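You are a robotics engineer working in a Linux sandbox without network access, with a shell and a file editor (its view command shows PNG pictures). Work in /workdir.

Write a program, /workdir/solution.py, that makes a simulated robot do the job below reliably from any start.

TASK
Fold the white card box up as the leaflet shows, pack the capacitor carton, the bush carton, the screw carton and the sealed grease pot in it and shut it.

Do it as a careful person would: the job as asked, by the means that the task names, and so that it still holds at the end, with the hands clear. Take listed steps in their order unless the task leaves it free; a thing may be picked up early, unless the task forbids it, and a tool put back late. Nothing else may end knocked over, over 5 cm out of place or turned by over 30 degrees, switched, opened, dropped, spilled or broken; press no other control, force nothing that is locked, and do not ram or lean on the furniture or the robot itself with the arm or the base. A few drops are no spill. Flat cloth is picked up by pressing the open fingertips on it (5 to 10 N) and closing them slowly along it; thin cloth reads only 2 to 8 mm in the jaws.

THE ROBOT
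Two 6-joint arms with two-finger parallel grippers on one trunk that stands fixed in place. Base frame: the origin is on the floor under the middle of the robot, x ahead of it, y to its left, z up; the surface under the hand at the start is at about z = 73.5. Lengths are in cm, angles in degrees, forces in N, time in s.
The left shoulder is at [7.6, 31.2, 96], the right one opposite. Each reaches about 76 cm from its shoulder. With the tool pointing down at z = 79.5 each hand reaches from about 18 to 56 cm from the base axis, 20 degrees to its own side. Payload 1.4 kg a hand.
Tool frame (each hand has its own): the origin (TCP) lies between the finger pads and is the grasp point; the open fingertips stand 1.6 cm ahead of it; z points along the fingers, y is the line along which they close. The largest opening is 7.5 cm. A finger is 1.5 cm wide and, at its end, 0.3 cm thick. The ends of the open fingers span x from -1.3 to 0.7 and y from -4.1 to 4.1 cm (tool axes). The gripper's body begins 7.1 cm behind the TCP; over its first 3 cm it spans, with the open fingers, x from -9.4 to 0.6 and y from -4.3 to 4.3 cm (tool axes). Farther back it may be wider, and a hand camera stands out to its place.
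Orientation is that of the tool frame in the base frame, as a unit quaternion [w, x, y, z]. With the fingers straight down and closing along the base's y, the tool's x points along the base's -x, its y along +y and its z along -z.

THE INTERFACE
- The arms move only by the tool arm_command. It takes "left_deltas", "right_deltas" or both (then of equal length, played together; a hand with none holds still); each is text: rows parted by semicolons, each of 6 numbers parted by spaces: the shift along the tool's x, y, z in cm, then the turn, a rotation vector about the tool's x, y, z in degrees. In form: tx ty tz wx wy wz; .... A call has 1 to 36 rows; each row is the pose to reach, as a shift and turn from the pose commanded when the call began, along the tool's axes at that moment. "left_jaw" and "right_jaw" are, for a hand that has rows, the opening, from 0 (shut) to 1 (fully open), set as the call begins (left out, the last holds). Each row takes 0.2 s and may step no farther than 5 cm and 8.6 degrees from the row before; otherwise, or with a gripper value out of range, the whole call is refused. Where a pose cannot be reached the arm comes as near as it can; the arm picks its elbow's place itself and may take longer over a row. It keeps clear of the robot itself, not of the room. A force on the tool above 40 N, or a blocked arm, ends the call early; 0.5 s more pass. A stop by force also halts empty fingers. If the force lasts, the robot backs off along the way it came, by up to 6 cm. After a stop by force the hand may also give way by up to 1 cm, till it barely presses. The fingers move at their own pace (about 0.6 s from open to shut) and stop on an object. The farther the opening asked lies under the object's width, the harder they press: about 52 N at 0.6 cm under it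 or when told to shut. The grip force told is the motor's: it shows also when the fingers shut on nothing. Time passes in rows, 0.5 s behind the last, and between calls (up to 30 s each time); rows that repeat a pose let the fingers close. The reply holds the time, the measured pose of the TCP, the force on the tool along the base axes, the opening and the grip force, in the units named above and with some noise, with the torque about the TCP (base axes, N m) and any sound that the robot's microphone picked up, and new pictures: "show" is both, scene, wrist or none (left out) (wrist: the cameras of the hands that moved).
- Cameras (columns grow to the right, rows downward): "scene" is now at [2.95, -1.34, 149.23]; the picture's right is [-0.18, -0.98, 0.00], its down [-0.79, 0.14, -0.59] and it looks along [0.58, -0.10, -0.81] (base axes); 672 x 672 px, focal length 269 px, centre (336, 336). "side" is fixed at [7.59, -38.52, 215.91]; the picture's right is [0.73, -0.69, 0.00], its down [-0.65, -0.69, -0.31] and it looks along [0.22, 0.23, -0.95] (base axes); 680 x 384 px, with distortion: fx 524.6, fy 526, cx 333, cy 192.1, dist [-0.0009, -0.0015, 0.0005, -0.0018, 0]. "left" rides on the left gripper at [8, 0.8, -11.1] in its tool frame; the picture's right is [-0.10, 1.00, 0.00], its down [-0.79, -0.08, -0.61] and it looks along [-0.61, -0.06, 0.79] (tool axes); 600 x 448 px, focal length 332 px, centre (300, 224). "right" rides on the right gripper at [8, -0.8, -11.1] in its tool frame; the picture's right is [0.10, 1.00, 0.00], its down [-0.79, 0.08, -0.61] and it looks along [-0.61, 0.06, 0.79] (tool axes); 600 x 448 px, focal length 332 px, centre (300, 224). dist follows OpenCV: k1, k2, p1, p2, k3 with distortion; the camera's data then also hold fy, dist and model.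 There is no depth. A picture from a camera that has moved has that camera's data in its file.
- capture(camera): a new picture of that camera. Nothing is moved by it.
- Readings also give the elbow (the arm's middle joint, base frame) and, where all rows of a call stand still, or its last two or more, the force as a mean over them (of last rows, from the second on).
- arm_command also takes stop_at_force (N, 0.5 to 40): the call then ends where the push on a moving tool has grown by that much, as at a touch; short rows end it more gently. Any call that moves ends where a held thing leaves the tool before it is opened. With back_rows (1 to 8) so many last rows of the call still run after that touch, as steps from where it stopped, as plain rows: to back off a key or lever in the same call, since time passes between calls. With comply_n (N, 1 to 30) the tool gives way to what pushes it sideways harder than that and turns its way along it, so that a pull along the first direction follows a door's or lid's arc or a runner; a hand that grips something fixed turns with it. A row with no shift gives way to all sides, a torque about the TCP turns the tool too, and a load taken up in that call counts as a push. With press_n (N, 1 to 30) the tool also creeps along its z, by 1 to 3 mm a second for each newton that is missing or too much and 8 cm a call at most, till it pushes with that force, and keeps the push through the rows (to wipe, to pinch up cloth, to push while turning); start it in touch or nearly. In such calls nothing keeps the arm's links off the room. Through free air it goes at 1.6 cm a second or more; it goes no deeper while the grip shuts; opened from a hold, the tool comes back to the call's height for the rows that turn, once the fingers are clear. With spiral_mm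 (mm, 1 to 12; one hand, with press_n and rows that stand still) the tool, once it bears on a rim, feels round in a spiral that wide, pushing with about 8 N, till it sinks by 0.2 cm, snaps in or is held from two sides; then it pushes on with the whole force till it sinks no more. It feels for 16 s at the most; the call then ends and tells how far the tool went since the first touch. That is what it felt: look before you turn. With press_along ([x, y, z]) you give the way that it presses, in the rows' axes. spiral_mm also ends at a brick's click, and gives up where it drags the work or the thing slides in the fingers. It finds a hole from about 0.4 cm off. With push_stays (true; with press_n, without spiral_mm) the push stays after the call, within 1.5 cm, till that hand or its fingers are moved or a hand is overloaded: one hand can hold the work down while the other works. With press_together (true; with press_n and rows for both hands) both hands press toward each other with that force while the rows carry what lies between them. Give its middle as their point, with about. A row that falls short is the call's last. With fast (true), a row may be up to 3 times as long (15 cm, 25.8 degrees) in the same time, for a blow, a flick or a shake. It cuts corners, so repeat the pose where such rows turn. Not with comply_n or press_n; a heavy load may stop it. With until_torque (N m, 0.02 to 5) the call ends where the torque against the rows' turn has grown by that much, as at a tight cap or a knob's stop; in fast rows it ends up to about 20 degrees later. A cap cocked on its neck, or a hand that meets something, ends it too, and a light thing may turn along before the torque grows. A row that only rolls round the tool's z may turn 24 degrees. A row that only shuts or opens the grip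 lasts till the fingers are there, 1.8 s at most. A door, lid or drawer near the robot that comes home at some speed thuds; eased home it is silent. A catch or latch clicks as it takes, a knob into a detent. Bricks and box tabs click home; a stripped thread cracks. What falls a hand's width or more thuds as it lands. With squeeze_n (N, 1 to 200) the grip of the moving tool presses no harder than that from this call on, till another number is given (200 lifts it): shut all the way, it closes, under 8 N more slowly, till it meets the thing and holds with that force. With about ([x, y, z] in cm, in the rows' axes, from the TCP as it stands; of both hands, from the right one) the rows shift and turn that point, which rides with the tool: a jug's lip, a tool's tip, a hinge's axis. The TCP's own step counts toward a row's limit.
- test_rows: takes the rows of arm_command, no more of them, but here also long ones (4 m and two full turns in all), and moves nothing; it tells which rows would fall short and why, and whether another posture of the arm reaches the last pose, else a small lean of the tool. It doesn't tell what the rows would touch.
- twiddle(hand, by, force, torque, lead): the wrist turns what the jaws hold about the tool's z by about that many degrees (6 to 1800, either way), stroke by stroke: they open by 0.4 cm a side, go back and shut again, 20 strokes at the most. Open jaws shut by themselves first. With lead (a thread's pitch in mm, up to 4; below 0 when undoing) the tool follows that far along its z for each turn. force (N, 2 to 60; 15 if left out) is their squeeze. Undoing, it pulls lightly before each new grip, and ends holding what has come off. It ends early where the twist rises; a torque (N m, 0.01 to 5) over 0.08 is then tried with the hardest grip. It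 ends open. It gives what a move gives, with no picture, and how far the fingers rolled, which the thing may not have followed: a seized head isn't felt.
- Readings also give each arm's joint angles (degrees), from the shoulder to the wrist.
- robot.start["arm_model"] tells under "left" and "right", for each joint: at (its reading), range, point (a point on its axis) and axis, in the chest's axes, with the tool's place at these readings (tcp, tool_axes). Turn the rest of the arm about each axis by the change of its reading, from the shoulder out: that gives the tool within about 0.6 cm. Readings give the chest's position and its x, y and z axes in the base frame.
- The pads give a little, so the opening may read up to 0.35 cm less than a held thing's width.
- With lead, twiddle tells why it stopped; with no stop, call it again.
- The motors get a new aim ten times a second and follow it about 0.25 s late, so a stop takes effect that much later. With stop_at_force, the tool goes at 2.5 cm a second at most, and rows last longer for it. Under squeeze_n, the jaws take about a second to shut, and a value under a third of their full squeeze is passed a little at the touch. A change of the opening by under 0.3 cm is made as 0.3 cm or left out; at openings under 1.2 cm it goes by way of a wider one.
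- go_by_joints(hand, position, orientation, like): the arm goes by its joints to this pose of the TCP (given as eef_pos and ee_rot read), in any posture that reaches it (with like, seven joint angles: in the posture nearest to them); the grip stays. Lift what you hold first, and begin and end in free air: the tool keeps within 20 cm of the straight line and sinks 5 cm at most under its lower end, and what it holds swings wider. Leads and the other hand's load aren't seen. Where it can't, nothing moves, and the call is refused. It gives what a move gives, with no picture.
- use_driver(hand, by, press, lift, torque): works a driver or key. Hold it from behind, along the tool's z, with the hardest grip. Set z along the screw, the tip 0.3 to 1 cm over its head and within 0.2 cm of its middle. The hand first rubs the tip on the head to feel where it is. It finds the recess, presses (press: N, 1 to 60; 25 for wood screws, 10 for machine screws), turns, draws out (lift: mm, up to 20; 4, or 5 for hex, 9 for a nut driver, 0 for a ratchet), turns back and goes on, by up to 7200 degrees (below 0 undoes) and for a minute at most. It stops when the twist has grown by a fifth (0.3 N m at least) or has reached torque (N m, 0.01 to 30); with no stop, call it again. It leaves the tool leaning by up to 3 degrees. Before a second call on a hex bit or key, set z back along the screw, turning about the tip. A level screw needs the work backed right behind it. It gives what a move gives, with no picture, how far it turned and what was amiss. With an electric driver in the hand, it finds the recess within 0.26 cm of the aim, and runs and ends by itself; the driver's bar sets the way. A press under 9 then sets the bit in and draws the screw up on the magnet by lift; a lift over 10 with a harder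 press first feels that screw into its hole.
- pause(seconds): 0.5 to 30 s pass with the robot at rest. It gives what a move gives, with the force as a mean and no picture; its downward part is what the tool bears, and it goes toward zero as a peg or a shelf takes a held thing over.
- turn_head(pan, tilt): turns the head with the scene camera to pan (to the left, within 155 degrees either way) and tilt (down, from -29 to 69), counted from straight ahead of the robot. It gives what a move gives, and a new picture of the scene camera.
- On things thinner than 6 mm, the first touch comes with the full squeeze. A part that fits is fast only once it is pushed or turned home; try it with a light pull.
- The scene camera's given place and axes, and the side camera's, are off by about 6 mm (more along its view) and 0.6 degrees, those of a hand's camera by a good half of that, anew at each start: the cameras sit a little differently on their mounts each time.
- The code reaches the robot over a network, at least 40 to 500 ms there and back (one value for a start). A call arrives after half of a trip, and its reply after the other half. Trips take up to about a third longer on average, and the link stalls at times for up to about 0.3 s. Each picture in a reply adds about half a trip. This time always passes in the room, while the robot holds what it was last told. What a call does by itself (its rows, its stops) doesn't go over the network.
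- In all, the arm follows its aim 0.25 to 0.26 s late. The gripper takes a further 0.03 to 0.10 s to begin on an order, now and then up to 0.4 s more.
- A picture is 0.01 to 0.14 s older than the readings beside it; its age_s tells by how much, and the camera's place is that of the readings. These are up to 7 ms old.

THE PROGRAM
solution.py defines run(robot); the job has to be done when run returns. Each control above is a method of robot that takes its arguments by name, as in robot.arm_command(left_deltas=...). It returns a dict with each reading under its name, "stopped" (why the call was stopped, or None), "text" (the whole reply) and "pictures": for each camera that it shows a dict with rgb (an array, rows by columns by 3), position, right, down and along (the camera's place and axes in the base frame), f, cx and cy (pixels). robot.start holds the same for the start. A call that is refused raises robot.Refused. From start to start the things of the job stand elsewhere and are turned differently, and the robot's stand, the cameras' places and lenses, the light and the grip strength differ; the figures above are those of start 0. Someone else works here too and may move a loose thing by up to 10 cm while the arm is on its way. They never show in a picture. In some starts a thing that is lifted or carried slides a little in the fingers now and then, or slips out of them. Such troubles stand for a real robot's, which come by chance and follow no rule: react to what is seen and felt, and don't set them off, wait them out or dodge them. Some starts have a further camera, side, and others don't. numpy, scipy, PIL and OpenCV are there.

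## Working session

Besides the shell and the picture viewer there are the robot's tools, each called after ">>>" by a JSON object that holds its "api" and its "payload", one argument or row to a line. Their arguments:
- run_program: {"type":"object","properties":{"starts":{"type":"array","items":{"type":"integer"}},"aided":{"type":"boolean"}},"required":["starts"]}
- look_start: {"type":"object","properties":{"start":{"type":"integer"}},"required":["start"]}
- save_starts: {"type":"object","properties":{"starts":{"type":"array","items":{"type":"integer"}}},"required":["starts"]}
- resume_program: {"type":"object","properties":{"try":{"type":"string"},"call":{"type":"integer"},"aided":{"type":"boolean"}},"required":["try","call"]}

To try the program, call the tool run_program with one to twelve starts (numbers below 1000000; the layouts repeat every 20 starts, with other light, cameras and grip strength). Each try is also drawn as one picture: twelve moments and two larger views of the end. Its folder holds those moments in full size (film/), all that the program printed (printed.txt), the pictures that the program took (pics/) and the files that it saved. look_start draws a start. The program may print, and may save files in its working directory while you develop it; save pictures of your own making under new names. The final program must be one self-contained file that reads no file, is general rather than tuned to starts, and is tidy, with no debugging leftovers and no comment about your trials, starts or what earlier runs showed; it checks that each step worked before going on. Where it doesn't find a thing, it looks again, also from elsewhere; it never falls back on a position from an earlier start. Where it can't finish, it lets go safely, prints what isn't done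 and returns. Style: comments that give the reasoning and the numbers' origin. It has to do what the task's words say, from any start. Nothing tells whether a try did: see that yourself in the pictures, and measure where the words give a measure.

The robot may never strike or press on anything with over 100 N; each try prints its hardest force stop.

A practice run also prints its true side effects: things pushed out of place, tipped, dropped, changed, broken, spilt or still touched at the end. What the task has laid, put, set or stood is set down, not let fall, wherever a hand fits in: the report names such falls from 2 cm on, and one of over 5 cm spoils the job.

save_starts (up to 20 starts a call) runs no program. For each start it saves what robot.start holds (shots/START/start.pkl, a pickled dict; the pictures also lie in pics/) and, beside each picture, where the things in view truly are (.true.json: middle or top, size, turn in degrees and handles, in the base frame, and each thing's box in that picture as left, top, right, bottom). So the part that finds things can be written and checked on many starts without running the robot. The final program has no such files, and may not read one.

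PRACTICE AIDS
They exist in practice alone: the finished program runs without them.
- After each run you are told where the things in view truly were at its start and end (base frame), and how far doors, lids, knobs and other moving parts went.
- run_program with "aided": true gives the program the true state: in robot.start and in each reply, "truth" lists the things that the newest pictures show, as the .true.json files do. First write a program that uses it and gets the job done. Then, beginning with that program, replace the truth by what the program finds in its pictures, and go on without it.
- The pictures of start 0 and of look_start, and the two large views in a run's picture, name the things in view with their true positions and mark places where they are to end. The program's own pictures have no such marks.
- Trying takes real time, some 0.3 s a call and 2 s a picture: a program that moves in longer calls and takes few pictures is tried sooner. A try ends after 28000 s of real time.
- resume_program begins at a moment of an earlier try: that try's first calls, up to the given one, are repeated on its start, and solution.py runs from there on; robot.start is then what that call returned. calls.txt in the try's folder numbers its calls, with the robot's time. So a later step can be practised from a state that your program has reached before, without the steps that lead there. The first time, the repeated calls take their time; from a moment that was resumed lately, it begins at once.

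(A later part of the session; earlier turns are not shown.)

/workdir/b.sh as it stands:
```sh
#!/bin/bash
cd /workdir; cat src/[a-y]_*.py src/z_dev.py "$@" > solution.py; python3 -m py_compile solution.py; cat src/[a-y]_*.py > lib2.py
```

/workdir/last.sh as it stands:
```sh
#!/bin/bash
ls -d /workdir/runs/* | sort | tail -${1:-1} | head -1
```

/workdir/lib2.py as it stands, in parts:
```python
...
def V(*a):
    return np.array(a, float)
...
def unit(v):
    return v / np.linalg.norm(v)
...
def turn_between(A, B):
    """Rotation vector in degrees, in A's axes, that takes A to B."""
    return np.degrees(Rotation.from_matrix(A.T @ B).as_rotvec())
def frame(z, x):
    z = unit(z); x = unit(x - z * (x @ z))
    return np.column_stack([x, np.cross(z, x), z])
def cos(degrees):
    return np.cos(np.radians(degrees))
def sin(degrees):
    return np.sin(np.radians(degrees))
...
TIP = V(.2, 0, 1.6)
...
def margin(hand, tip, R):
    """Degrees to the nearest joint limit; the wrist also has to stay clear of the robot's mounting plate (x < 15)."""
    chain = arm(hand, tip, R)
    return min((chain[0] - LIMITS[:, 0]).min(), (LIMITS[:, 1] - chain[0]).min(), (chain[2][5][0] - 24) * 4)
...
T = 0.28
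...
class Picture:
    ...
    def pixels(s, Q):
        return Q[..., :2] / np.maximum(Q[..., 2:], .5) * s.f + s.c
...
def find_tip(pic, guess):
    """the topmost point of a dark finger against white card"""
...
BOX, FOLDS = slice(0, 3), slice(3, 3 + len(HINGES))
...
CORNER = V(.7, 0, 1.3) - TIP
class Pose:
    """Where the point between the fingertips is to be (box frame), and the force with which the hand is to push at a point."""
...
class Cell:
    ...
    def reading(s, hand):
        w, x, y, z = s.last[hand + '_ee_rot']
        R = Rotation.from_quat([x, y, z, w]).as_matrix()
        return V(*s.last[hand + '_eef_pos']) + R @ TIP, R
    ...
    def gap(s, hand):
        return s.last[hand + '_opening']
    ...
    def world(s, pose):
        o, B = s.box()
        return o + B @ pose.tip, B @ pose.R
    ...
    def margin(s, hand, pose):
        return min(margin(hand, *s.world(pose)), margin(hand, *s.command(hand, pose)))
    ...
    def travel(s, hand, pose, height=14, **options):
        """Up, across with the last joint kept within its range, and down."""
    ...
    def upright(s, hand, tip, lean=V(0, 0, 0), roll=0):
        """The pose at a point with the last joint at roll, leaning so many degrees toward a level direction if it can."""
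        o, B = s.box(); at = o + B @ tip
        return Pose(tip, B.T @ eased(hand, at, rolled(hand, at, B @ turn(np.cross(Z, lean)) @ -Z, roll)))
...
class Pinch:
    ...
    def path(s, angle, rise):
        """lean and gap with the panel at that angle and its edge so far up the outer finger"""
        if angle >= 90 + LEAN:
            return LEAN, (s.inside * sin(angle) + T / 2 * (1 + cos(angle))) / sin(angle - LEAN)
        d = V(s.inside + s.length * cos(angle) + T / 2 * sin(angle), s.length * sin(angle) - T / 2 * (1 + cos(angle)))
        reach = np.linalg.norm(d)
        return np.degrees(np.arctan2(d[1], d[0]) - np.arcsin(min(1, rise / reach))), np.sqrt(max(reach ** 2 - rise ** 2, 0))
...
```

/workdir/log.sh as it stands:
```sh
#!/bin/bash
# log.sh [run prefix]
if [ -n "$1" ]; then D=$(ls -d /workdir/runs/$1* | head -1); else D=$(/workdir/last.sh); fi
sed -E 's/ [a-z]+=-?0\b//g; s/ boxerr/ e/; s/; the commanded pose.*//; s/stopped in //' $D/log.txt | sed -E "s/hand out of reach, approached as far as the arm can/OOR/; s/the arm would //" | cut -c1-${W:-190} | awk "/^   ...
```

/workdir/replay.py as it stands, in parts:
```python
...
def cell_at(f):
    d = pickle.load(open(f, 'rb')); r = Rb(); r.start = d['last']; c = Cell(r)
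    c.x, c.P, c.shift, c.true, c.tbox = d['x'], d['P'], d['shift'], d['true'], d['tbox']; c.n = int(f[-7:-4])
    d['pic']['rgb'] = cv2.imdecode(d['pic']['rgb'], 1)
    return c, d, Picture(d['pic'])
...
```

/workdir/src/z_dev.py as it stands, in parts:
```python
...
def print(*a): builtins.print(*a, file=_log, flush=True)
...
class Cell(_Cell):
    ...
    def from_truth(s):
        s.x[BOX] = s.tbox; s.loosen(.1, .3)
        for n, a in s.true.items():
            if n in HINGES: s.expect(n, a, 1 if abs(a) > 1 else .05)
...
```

```bash
cd /workdir && cat > tmp/ft.py <<'E'
import sys; sys.path.insert(0,'/workdir'); sys.argv=['x','059_start5']
from replay import *
ims=[]
for f in ['059_start5/s162','059_start5/s164','052_start5/s178']+[g[14:-4] for g in sorted(glob.glob('/workdir/runs/059_start[18]/s002.pkl'))]:
    c,d,pic=cell_at('/workdir/runs/'+f+'.pkl'); h=d['hand']
    tip,R=c.reading(h); lens,axes=R.T@(pic.pos-tip),R.T@pic.axes
    row=[]
    for side in (-1,1):
        g=pic.pixels((CORNER+Y*side*(c.gap(h)/2+.08)-lens)@axes); p=find_tip(pic,g); print(f,h,g,p)
        u,v=np.round(g).astype(int); row.append(cv2.resize(pic.rgb[v-26:v+26,u-26:u+26,::-1],None,fx=4,fy=4))
    ims.append(np.vstack(row))
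cv2.imwrite('/workdir/tmp/a.png',np.hstack(ims))
E
python3 tmp/ft.py
```

```text
059_start5/s162 left [211.61 187.77] [210.25 188.75]
059_start5/s162 left [388.82 172.64] None
059_start5/s164 left [213.04 190.57] [210.25 188.75]
059_start5/s164 left [389.39 175.51] None
052_start5/s178 left [212.31 188.3 ] [210.12 188.75]
052_start5/s178 left [389.21 173.18] [394.28 173.75]
059_start1/s002 right [209.63 176.16] [214. 167.]
059_start1/s002 right [386.45 191.13] [390.25 182.25]
059_start8/s002 right [213.06 176.18] [215.62 177.25]
059_start8/s002 right [390.23 191.29] [385.12 191.  ]
```

View /workdir/tmp/a.png

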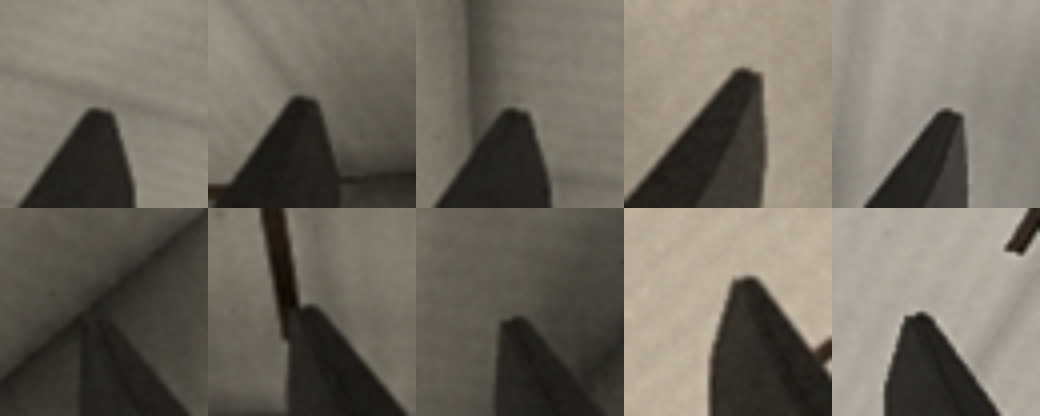

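```bash
cd /workdir && cat > exp/p6.py <<'E'
def run(robot):
    c = Cell(robot); c.from_truth(); c.x[BOX] = 42, -20, 178; UP = 5 * Z
    def test(hand, pose):
        tip, R = c.aim[hand]; t, Q = c.world(pose)
        row = ' '.join('%.3f' % v for v in (*(R.T @ (t - Q @ TIP - tip) + TIP), *turn_between(R, Q)))
        return robot.test_rows(**{hand + '_deltas': row})['text']
    def ear(out, a, z, gap=4, slant=.36):
        return Pose(out * (9.4 - 4.3 * sin(a) - gap / 2) - Y * (8.33 + 4.3 * cos(a) + slant * max(3.5 - z, 0)) + Z * z + UP, frame(-Z - slant * Y, Y))
    first = True
    for out, pins in ((-X, [(V(6.5, -17.8, T), -Z + .3 * Y - .1 * X, -Y), (V(7, -18, T), -Z + .35 * Y - .35 * X, -Y), (V(7, -18, T), -Z + .6 * Y - .2 * X, -Y), (V(7, -18, T), -Z + .7 * Y, X), (V(7, -18, T), -Z + .6 * Y - .2 * X, X - Y),
                            (V(7, -18, T), -Z + .8 * Y, X - Y), (V(3, -18, T), -Z + .9 * Y, X)]),
                      (X, [(V(-6.5, -17.8, T), -Z + .5 * Y, X), (V(-5, -18, T), -Z + .8 * Y, X), (V(3, -18, T), -Z + .9 * Y, X)])):
        for at, z, x in pins:
            c.travel('right', c.upright('right', V(0, 14, 14)), gap=4)
            pin = Pose(at + UP, frame(z, x)); m = c.margin('left', Pose(at, pin.R, -17 * Z))
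            ok = c.travel('left', pin, gap=0)
            p = ear(out, 30, 7.5); ok2 = c.travel('right', Pose(p.tip + 8 * Y, p.R))
            res = []
            for a, h in ((0, 1.1), (50, 1.1), (118, 1.1), (40, 7.5)):
                p = ear(out, a, h); d = unit((pin.tip - p.tip) * (1, 1, 0)); t = test('right', Pose(p.tip + 12 * d, p.R))
                if first: print(t); first = False
                import re
                k = re.search(r'short by ([\d.]+)', t); res.append(('%.1f' % (12 - float(k.group(1))) if k else '>12') + ('' if 'other arm' in t else '?'))
            print(at, z, x, 'margin %.0f' % m, ok, ok2, res)
E
./b.sh exp/p6.py
```

```text
(no output)
```

>>> {"api": "run_program", "payload": {
  "starts": [5],
  "aided": true
}}

```text
start 5: the program ran to its end; ended at 116 s after 70 calls; force stops 0; side effects: none; picture: runs/060_start5/film.png
truly, at the start (base frame, cm): white card box middle [41.6, -18.5, 73.6], turned -171.0 degrees; capacitor carton middle [58.9, 30.7, 75.8], turned -7.0 degrees; white card box inside top [41.6, -18.7, 73.8], turned -171.0 degrees; bush carton middle [65.2, 24.0, 75.7], turned -7.0 degrees; screw carton middle [57.6, 19.8, 75.6], turned -7.0 degrees; sealed grease pot middle [64.0, 14.0, 75.7], turned -7.0 degrees; white card box right front ear middle [28.1, -9.2, 73.6], turned to -0.0 degrees (shut 90.0, open 0.0); white card box front wall middle [39.8, -7.3, 73.6], turned to -0.0 degrees (shut 90.0, open 0.0); white card box wall top middle [39.3, -4.4, 73.6], turned to -0.0 degrees (shut 90.0, open 0.0); white card box inner wall middle [38.9, -1.5, 73.6], turned to -0.0 degrees (shut 90.0, open 0.0); white card box right side middle [29.9, -20.4, 73.6], turned to 0.0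 degrees (shut 90.0, open 0.0); white card box left front ear middle [51.4, -5.6, 73.6], turned to -0.0 degrees (shut 90.0, open 0.0); white card box left side middle [53.2, -16.7, 73.6], turned to 0.0 degrees (shut 90.0, open 0.0); white card box right back ear middle [31.7, -31.5, 73.6], turned to 0.0 degrees (shut 90.0, open 0.0); white card box back wall middle [43.3, -29.7, 73.6], turned to -0.0 degrees (shut 90.0, open 0.0); white card box left back ear middle [55.0, -27.8, 73.6], turned to 0.0 degrees (shut 90.0, open 0.0)
truly, at the end (base frame, cm): white card box middle [41.6, -18.5, 73.6], turned -171.0 degrees; capacitor carton middle [58.9, 30.7, 75.8], turned -7.0 degrees; white card box inside top [41.6, -18.7, 73.8], turned -171.0 degrees; bush carton middle [65.2, 24.0, 75.7], turned -7.0 degrees; screw carton middle [57.6, 19.8, 75.6], turned -7.0 degrees; sealed grease pot middle [64.0, 14.0, 75.7], turned -7.0 degrees; white card box inner wall middle [38.9, -1.5, 73.6], turned to -0.0 degrees (shut 90.0, open 0.0); white card box wall top middle [39.3, -4.4, 73.6], turned to -0.0 degrees (shut 90.0, open 0.0); white card box front wall middle [39.8, -7.3, 73.6], turned to -0.0 degrees (shut 90.0, open 0.0); white card box left front ear middle [51.4, -5.6, 73.6], turned to -0.0 degrees (shut 90.0, open 0.0); white card box right front ear middle [28.1, -9.2, 73.6], turned to -0.0 degrees (shut 90.0, open 0.0); white card box right side middle [29.9, -20.4, 73.6], turned to 0.0 degrees (shut 90.0, open 0.0); white card box back wall middle [43.3, -29.7, 73.6], turned to -0.0 degrees (shut 90.0, open 0.0); white card box right back ear middle [31.7, -31.5, 73.6], turned to 0.0 degrees (shut 90.0, open 0.0); white card box left side middle [53.2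, -16.7, 73.6], turned to 0.0 degrees (shut 90.0, open 0.0); white card box left back ear middle [55.0, -27.8, 73.6], turned to 0.0 degrees (shut 90.0, open 0.0)
truly, parts that move: white card box right front ear turns from 90 (shut) to 0 (open) degrees: -0 at the start, -0 to -0 on the way, -0 at the end; white card box front wall turns from 90 (shut) to 0 (open) degrees: -0 at the start, -0 to -0 on the way, -0 at the end; white card box wall top turns from 90 (shut) to 0 (open) degrees: -0 at the start, -0 to -0 on the way, -0 at the end; white card box inner wall turns from 90 (shut) to 0 (open) degrees: -0 at the start, -0 to -0 on the way, -0 at the end; white card box right side turns from 90 (shut) to 0 (open) degrees: 0 at the start, 0 to 0 on the way, 0 at the end; white card box left front ear turns from 90 (shut) to 0 (open) degrees: -0 at the start, -0 to -0 on the way, -0 at the end; white card box left side turns from 90 (shut) to 0 (open) degrees: 0 at the start, 0 to 0 on the way, 0 at the end; white card box right back ear turns from 90 (shut) to 0 (open) degrees: 0 at the start, 0 to 0 on the way, 0 at the end
```

```bash
cd /workdir && W=260 ./log.sh | head -30
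```

```text
right hand would fall short: row 1 (row 1: meet the other arm; short by 9.4 cm and 0.0 degrees; no clear posture reaches the last pose from here; it does with the tool turned by [22.0, 19.0, 7.0] degrees about the base axes)
[  6.5  -17.8    0.28] [-0.1  0.3 -1. ] [-0. -1. -0.] margin 39 True True ['2.6', '-1.0', '1.7', '-2.8']
[  7.   -18.     0.28] [-0.35  0.35 -1.  ] [-0. -1. -0.] margin 19 True True ['9.0', '6.4', '9.0', '6.7']
[  7.   -18.     0.28] [-0.2  0.6 -1. ] [-0. -1. -0.] margin 30 True True ['9.1', '7.2', '10.1', '3.7']
[  7.   -18.     0.28] [ 0.   0.7 -1. ] [1. 0. 0.] margin 58 True True ['11.6', '>12?', '>12?', '>12?']
[  7.   -18.     0.28] [-0.2  0.6 -1. ] [ 1. -1.  0.] margin 45 True True ['9.1', '7.2', '9.7', '4.8']
[  7.   -18.     0.28] [ 0.   0.8 -1. ] [ 1. -1.  0.] margin 56 True True ['9.7', '8.2', '10.4', '8.7']
[  3.   -18.     0.28] [ 0.   0.9 -1. ] [1. 0. 0.] margin 51 True True ['>12?', '>12?', '>12?', '>12?']
[ -6.5  -17.8    0.28] [ 0.   0.5 -1. ] [1. 0. 0.] margin 19 True True ['10.6', '10.6', '>12?', '10.9']
[ -5.   -18.     0.28] [ 0.   0.8 -1. ] [1. 0. 0.] margin 43 True True ['>12?', '>12?', '>12?', '>12?']
[  3.   -18.     0.28] [ 0.   0.9 -1. ] [1. 0. 0.] margin 51 True True ['9.3', '7.4', '>12?', '8.4']
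```

```bash
cd /workdir; ls; wc -l src/*; cat b.sh
```

```text
__pycache__
b.sh
base.py
dev.py
devv.py
exp
kin.py
last.sh
lib.py
lib2.py
log.sh
mk.sh
mklib.sh
model.py
pics
r.sh
replay.py
runs
sh.py
shots
solution.py
src
start0
tmp
vis.py
   25 src/a_head.py
   50 src/b_kin.py
   38 src/c_model.py
  113 src/d_vis.py
  182 src/e_cell.py
   62 src/f_place.py
  123 src/g_pinch.py
   44 src/h_ears.py
   63 src/i_front.py
   56 src/z_dev.py
  756 total
#!/bin/bash
cd /workdir; cat src/[a-y]_*.py src/z_dev.py "$@" > solution.py; python3 -m py_compile solution.py; cat src/[a-y]_*.py > lib2.py
```

```bash
cd /workdir; cat src/a_head.py src/b_kin.py src/c_model.py
```

```text
import numpy as np, cv2
from scipy.spatial.transform import Rotation
TABLE = 73.5
def V(*a):
    return np.array(a, float)
X, Y, Z = np.eye(3)
def unit(v):
    return v / np.linalg.norm(v)
def turn(vector):
    """Matrix of a rotation vector in degrees."""
    return cv2.Rodrigues(np.radians(V(*vector)))[0]
def rot(axis, degrees):
    return turn(unit(axis) * degrees)
def turn_between(A, B):
    """Rotation vector in degrees, in A's axes, that takes A to B."""
    return np.degrees(Rotation.from_matrix(A.T @ B).as_rotvec())
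def frame(z, x):
    z = unit(z); x = unit(x - z * (x @ z))
    return np.column_stack([x, np.cross(z, x), z])
def cos(degrees):
    return np.cos(np.radians(degrees))
def sin(degrees):
    return np.sin(np.radians(degrees))
class Trouble(Exception):
    pass
HANDS = ('left', 'right')
SIDE = {'left': -1, 'right': 1}
TIP = V(.2, 0, 1.6)
WRIST = V(4.4, 0, 16.65) + TIP
# Sections through a finger, from the tip up: tool z, the flaring edge's x, thickness. The straight edge is at x = 0.7.
FINGER = [(1.6, -.4, .3), (-1.0, -3.4, .7), (-4.8, -9.4, 2.0), (-7.5, -9.4, 2.2)]
LIMITS = np.array([[-148, 173], [-88, 118], [20, 175], [-88, 88], [2, 178], [-118, 118]], float)
STIFFNESS = V(300, 280, 250, 17, 17, 13)
def arm(hand, tip, R):
    """Joint angles, joint axes and a point on each axis for a pose of the fingertips; out of reach, the elbow is straight."""
    side = SIDE[hand]; base = V(6, -30 * side, 96)
    wrist = tip - R @ WRIST
    ahead = unit((wrist - base) * (1, 1, 0)); across = np.cross(Z, ahead)
    z = R[:, 2]; link = unit(z - across * (z @ across))
    shoulder, fourth = base + 2 * ahead, wrist - 7.4 * link
    a, b = (fourth - shoulder) @ ahead, (fourth - shoulder)[2]
    c = (a * a + b * b - 26.4 ** 2 - 25.23 ** 2) / (2 * 26.4 * 25.23)
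    bend = np.degrees(np.arccos(np.clip(c, -1, 1)))
    q2 = np.degrees(np.arctan2(a, b) - np.arctan2(25.23 * sin(bend), 26.4 + 25.23 * c))
    q3 = bend + 13.77 - 100 * max(c - 1, 0)
    q4 = (np.degrees(np.arctan2(link @ ahead, link[2])) - q2 - q3 + 180) % 360 - 180
    q5 = 90 - side * np.degrees(np.arcsin(np.clip(z @ across, -1, 1)))
    fifth = np.cross(across, link)
    q6 = side * np.degrees(np.arctan2(np.cross(fifth, R[:, 0]) @ z, fifth @ R[:, 0]))
    q1 = side * np.degrees(np.arctan2(ahead[1], ahead[0]))
    elbow = shoulder + 26.4 * (ahead * sin(q2) + Z * cos(q2))
    return (V(q1, q2, q3, q4, q5, q6), np.array([Z, across, across, across, fifth, z]),
            np.array([base, shoulder, elbow, fourth, wrist, wrist]))
def bent(chain, tip, R, degrees):
    """The pose after each joint of the chain has turned by so many degrees."""
    for axis, point, d in list(zip(chain[1], chain[2], degrees))[::-1]:
        Q = turn(axis * d)
        tip, R = point + Q @ (tip - point), Q @ R
    return tip, R
def torques(chain, force, at):
    return (chain[1] * np.cross((at - chain[2]) / 100, force)).sum(1)
def margin(hand, tip, R):
    """Degrees to the nearest joint limit; the wrist also has to stay clear of the robot's mounting plate (x < 15)."""
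    chain = arm(hand, tip, R)
    return min((chain[0] - LIMITS[:, 0]).min(), (LIMITS[:, 1] - chain[0]).min(), (chain[2][5][0] - 24) * 4)
def rolled(hand, tip, z, roll):
    """Tool axes with z as given and the last joint at about roll."""
    R = frame(z, (V(6, -30 * SIDE[hand], 0) - tip) * (1, 1, 0))
    for _ in range(4):
        R = rot(z, (roll - arm(hand, tip, R)[0][5]) * SIDE[hand]) @ R
    return R
def eased(hand, tip, R):
    """The same axes, leant toward or away from the arm's base no more than it takes to bring them within reach."""
    across = np.cross(Z, (tip - V(6, -30 * SIDE[hand], 0)) * (1, 1, 0))
    return max((rot(across, lean) @ R for lean in sorted(range(-40, 41, 4), key=abs)), key=lambda Q: min(margin(hand, tip, Q), 6))
T = 0.28
def mirrored(half):
    return half + [(-x, y) for x, y in half[::-1]]
def build_panels():
    P = {}
    def add(name, parent, pivot, axis, outline):
        pts = np.array(outline, float)
        if np.sum(pts[:, 0] * np.roll(pts[:, 1], -1) - pts[:, 1] * np.roll(pts[:, 0], -1)) < 0:
            pts = pts[::-1]
        P[name] = dict(parent=parent, pivot=V(*pivot, T / 2), axis=V(*axis, 0), outline=pts)
    add('floor', None, (0, 0), (1, 0), mirrored([(9.15, -8.65), (9.15, 8.65)]))
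    add('front', 'floor', (0, -8.65), (-1, 0), mirrored([(9.15, -13.97), (9.15, -8.65)]))
    add('top', 'front', (0, -13.97), (-1, 0), mirrored([(8.8, -14.64), (8.8, -13.97)]))
    add('inner', 'top', (0, -14.64), (-1, 0), mirrored([(3.3, -19.83), (3.5, -20.13), (6.5, -20.13), (6.7, -19.83), (8.8, -19.83), (8.8, -14.64)]))
    add('back', 'floor', (0, 8.65), (1, 0), mirrored([(9.15, 8.65), (9.15, 13.9)]))
    add('lid', 'back', (0, 13.9), (1, 0), mirrored([(8.75, 13.9), (8.75, 30.35)]))
    add('flap', 'lid', (0, 30.35), (1, 0), mirrored([(8.25, 30.35), (7.1, 34.8)]))
    for s, n in ((1, 'near'), (-1, 'far')):
        m = lambda pts: [(s * x, y) for x, y in pts]
        add(n, 'floor', (9.15 * s, 0), (0, -s), m([(9.15, -8.33), (14.5, -8.33), (14.5, 8.33), (9.15, 8.33)]))
        for e, k in ((-1, ' front'), (1, ' back')):
            add(n + k, n, (11.9 * s, 8.33 * e), (e, 0), m([(x, y * e) for x, y in [(9.45, 8.33), (14.3, 8.33), (14.3, 12.35), (13.3, 14.35), (9.45, 14.35)]]))
        add(n + ' wing', 'lid', (8.75 * s, 22), (0, -s), m([(8.75, 14.6), (9.5, 14.6), (11.2, 16.0), (12.25, 17.6), (13.25, 19.4), (13.25, 27.9), (8.75, 29.7)]))
    return P
PANELS = build_panels()
def panel_poses(angles):
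    """The wall top is too narrow to be seen by itself, so the angle given for the inner wall is that of both creases together."""
    out = {}; angles = dict(angles, inner=angles['inner'] - angles['top'])
    for n, p in PANELS.items():
        if p['parent'] is None:
            out[n] = (np.eye(3), np.zeros(3)); continue
        R0, t0 = out[p['parent']]; R = rot(p['axis'], angles[n])
        out[n] = (R0 @ R, t0 + R0 @ (p['pivot'] - R @ p['pivot']))
    return out
# crease point, direction in which the panel lies, panel length
CREASES = {'far': (V(-9.15, 0, T), -X, 5.35), 'near': (V(9.15, 0, T), X, 5.35),
           'far wing': (V(-8.75, 23.5, T), -X, 4.5), 'near wing': (V(8.75, 23.5, T), X, 4.5),
           'flap': (V(0, 30.35, T), Y, 4.45), 'inner': (V(1.5, -14.4, T), -Y, 5.43)}
```

```bash
cd /workdir; cat src/d_vis.py
```

```text
NAMES = list(PANELS)
RANDOM = np.random.default_rng(0)
SLOTS = [np.array([(a, -8.2), (a, -7.72), (b, -7.72), (b, -8.2)]) for a, b in ((-6.7, -3.3), (3.3, 6.7))]
def panel_map():
    img = np.full((600, 320), -1, np.int16)
    for i, n in enumerate(NAMES):
        cv2.fillPoly(img, [np.round((PANELS[n]['outline'] + (16, 22)) * 160).astype(np.int32)], i, shift=4)
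    return img
PANEL_MAP = panel_map()
def panel_at(xy):
    ij = np.round((np.clip(xy, -99, 99) + (16, 22)) * 10).astype(int)
    return PANEL_MAP[np.clip(ij[..., 1], 0, 599), np.clip(ij[..., 0], 0, 319)]
def cut_edges():
    rows = []
    for i, o in [(i, PANELS[n]['outline']) for i, n in enumerate(NAMES)] + [(0, s) for s in SLOTS]:
        for a, b in zip(o, np.roll(o, -1, 0)):
            length = np.linalg.norm(b - a); d = (b - a) / length
            for t in np.arange(.25, length - .2, .35):
                if panel_at(a + d * t + .16 * V(d[1], -d[0])) < 0 or any(o is s for s in SLOTS):
                    rows.append((i, *(a + d * t), *d))
    rows = np.array(rows)
    return rows[:, 0].astype(int), rows[:, 1:3], rows[:, 3:5]
EDGE_PANEL, EDGE_XY, EDGE_DIR = cut_edges()
def stacked(angles):
    P = panel_poses(angles)
    return np.array([P[n][0] for n in NAMES]), np.array([P[n][1] for n in NAMES])
def first_hit(eye, dirs, Rs, ts):
    """first panel along each ray (box frame), or -1"""
    e = np.einsum('pji,pj->pi', Rs, eye - ts); d = np.einsum('pji,nj->pni', Rs, dirs)
    t = (np.where(e[:, 2] > T / 2, T, 0.0) - e[:, 2])[:, None] / np.where(abs(d[..., 2]) < 1e-6, 1e-6, d[..., 2])
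    hit = (t > 0) & (panel_at(e[:, None, :2] + t[..., None] * d[..., :2]) == np.arange(len(Rs))[:, None])
    return np.where(hit.any(0), np.where(hit, t, np.inf).argmin(0), -1)
class Picture:
    def __init__(s, pic):
        s.rgb, s.f, s.c = pic['rgb'], pic['f'], V(pic['cx'] - .5, pic['cy'] - .5)
        s.pos = V(*pic['position'])
        s.axes = Rotation.from_matrix(np.column_stack([pic['right'], pic['down'], pic['along']])).as_matrix()
        im = s.rgb.astype('f') + 4
        s.blue = cv2.GaussianBlur(im[..., 2], (0, 0), .7)
        im = cv2.GaussianBlur(im, (0, 0), 1.0)
        s.warm = np.log(im[..., 0] / im[..., 2])
        s.white = np.percentile(s.blue, 90)
        s.warm -= np.median(s.warm[s.blue >= s.white])
        s.free = np.ones(s.blue.shape, np.uint8)
    def hide(s, corners):
        """Leaves out the part of the picture that a solid with these corners (camera axes) covers, with 9 pixels to spare."""
        hull = cv2.convexHull(np.round(s.pixels(corners)).astype(np.int32))
        cv2.fillPoly(s.free, [hull], 0); cv2.polylines(s.free, [hull], True, 0, 18)
    def is_free(s, u):
        return cv2.remap(s.free, *np.moveaxis(np.atleast_2d(u).reshape(len(u), -1, 2).astype('f'), -1, 0), cv2.INTER_NEAREST).reshape(u.shape[:-1]) > 0
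    def pixels(s, Q):
        return Q[..., :2] / np.maximum(Q[..., 2:], .5) * s.f + s.c
def edge_view(pos, axes, angles, sel=slice(None), side=None):
    """the cut edges' points in the camera's axes, on the face that the camera (box frame) sees"""
    Rs, ts = stacked(angles); k = EDGE_PANEL[sel]
    if side is None: side = np.where(np.einsum('pj,pj->p', Rs[:, :, 2], pos - ts) > T / 2, T, 0.0)[k]
    return (np.einsum('nij,nj->ni', Rs[k], np.c_[EDGE_XY[sel], side]) + ts[k] - pos) @ axes, side, Rs, ts
def find_edges(pic, pos, axes, angles, reach):
    """for each edge point that should show: its pixel, its normal and up to three steps from white to dark along it"""
    Q, side, Rs, ts = edge_view(pos, axes, angles); k = EDGE_PANEL; u = pic.pixels(Q)
    shift = lambda d: pic.pixels(Q + np.einsum('nij,nj->ni', Rs[k], d) @ axes) - u
    t = shift(np.c_[.05 * EDGE_DIR, 0 * k]); spacing = np.linalg.norm(t, axis=1) * 7 + 1e-9
    n = t[:, ::-1] * (7, -7) / spacing[:, None]
    n *= np.sign((shift(np.c_[.05 * EDGE_DIR[:, ::-1] * (1, -1), 0 * k]) * n).sum(1))[:, None]
    band = (shift(np.c_[0 * k, 0 * k, T - 2 * side]) * n).sum(1)
    hits = lambda d: first_hit(pos, np.c_[(u + d * n - pic.c) / pic.f, np.ones(len(u))] @ axes.T, Rs, ts)
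    beyond = hits(2)
    sel = np.flatnonzero((Q[:, 2] > 3) & pic.is_free(u + 3 * n) & pic.is_free(u - 3 * n) & (hits(-2.5) == k)
                         & ((beyond < 0) | (band > 1.8)))
    if len(sel) == 0: return None
    u, n = u[sel], n[sel]
    d = np.arange(-reach - 4, reach + 8.1, .5); G = (u[:, None] + n[:, None] * d[:, None]).astype('f')
    L, C = (cv2.remap(I, G[..., 0], G[..., 1], cv2.INTER_LINEAR, borderValue=np.nan) for I in (pic.blue, pic.warm))
    at = lambda A, px: A[:, 8 + int(2 * px):len(d) - 16 + int(2 * px)]
    a, b, c = (np.nan_to_num(at(L, px - 1) - at(L, px + 1)) for px in (-.5, 0, .5))
    inside = at(L, -3)
    ok = (b >= a) & (b > c) & (b > .1 * inside) & (inside > .25 * pic.white) & (at(C, -4) < .25) & at(pic.is_free(G), 0) \
        & ((at(C, 2) - at(C, -4) > .08) | (at(L, 2) < .6 * inside))
    rank = np.argsort(np.where(ok, -b / np.nan_to_num(inside, nan=1) / (1 + (d[8:-16] / reach) ** 2), 1), 1)[:, :3]
    step = np.where(ok, d[8:-16] + .25 * (a - c) / np.minimum(a - 2 * b + c, -1e-6), 1e4)
    return sel, side[sel], u, n, np.take_along_axis(step, rank, 1), np.minimum(spacing[sel] / 4, 1)
def fit(pic, scene, count, reaches=(40, 12, 4)):
    """scene(x) gives the camera's place and axes in the box frame and the folds, for count unknowns x of unit spread"""
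    x = np.zeros(count)
    for reach in reaches:
        found = find_edges(pic, *scene(x), reach)
        if found is None: return x, np.eye(count), {name: (0, 0) for name in NAMES}
        sel, side, u, n, steps, weight = found
        J = np.array([((pic.pixels(edge_view(*scene(x + e), sel, side)[0]) - u) * n).sum(1) * 100 for e in np.eye(count) * .01]).T
        tries = 60 if reach > 20 else 12 if reach > 5 else 1
        D = RANDOM.normal(size=(tries, count)) * min(1, reach / 40); D[0] = 0
        for scale in np.geomspace(max(reach / 4, 1), max(reach / 20, .8), 10):
            e = steps - (D @ J.T)[..., None]
            e = np.take_along_axis(e, abs(e).argmin(2)[..., None], 2)[..., 0]
            w = .25 * weight / (1 + (e / scale) ** 2) ** 2 / scale ** 2
            H = np.einsum('tn,ni,nj->tij', w, J, J, optimize=True) + np.eye(count)
            score = (.125 * weight / (1 + (e / scale) ** 2)).sum(1) * 2 - ((x + D) ** 2).sum(1) / 2
            D += np.linalg.solve(H, ((w * e) @ J - x - D)[..., None])[..., 0]
        best = score.argmax(); x = x + D[best]
    good = abs(e[best]) < 1.5; k = EDGE_PANEL[sel]
    return x, np.linalg.inv(H[best]), {name: (int((good & (k == i)).sum()), int((k == i).sum())) for i, name in enumerate(NAMES)}
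def find_tip(pic, guess):
    """the topmost point of a dark finger against white card"""
    u0, v0 = np.round(guess).astype(int)
    g = cv2.resize(pic.rgb[v0 - 26:v0 + 26, u0 - 26:u0 + 26, 0].astype('f'), None, fx=4, fy=4, interpolation=cv2.INTER_CUBIC)
    dark, light = np.percentile(g[-24:], 8), np.percentile(g, 80)
    if light < dark + 30: return None
    n, lab, st, _ = cv2.connectedComponentsWithStats((g < min(dark + .4 * (light - dark), 2 * dark + 10)).astype(np.uint8))
    best = [i for i in range(1, n) if st[i, 1] > 4 and st[i, 1] + st[i, 3] == len(g) and st[i, 4] > 600]
    if len(best) != 1: return None
    m = lab == best[0]; top = np.argmax(m.sum(1) >= 8); cols = np.flatnonzero(m[top + 5])
    if len(cols) > 40: return None
    return V(u0 - 26 + (cols.mean() + .5) / 4 - .5, v0 - 26 + top / 4 - .5)
```

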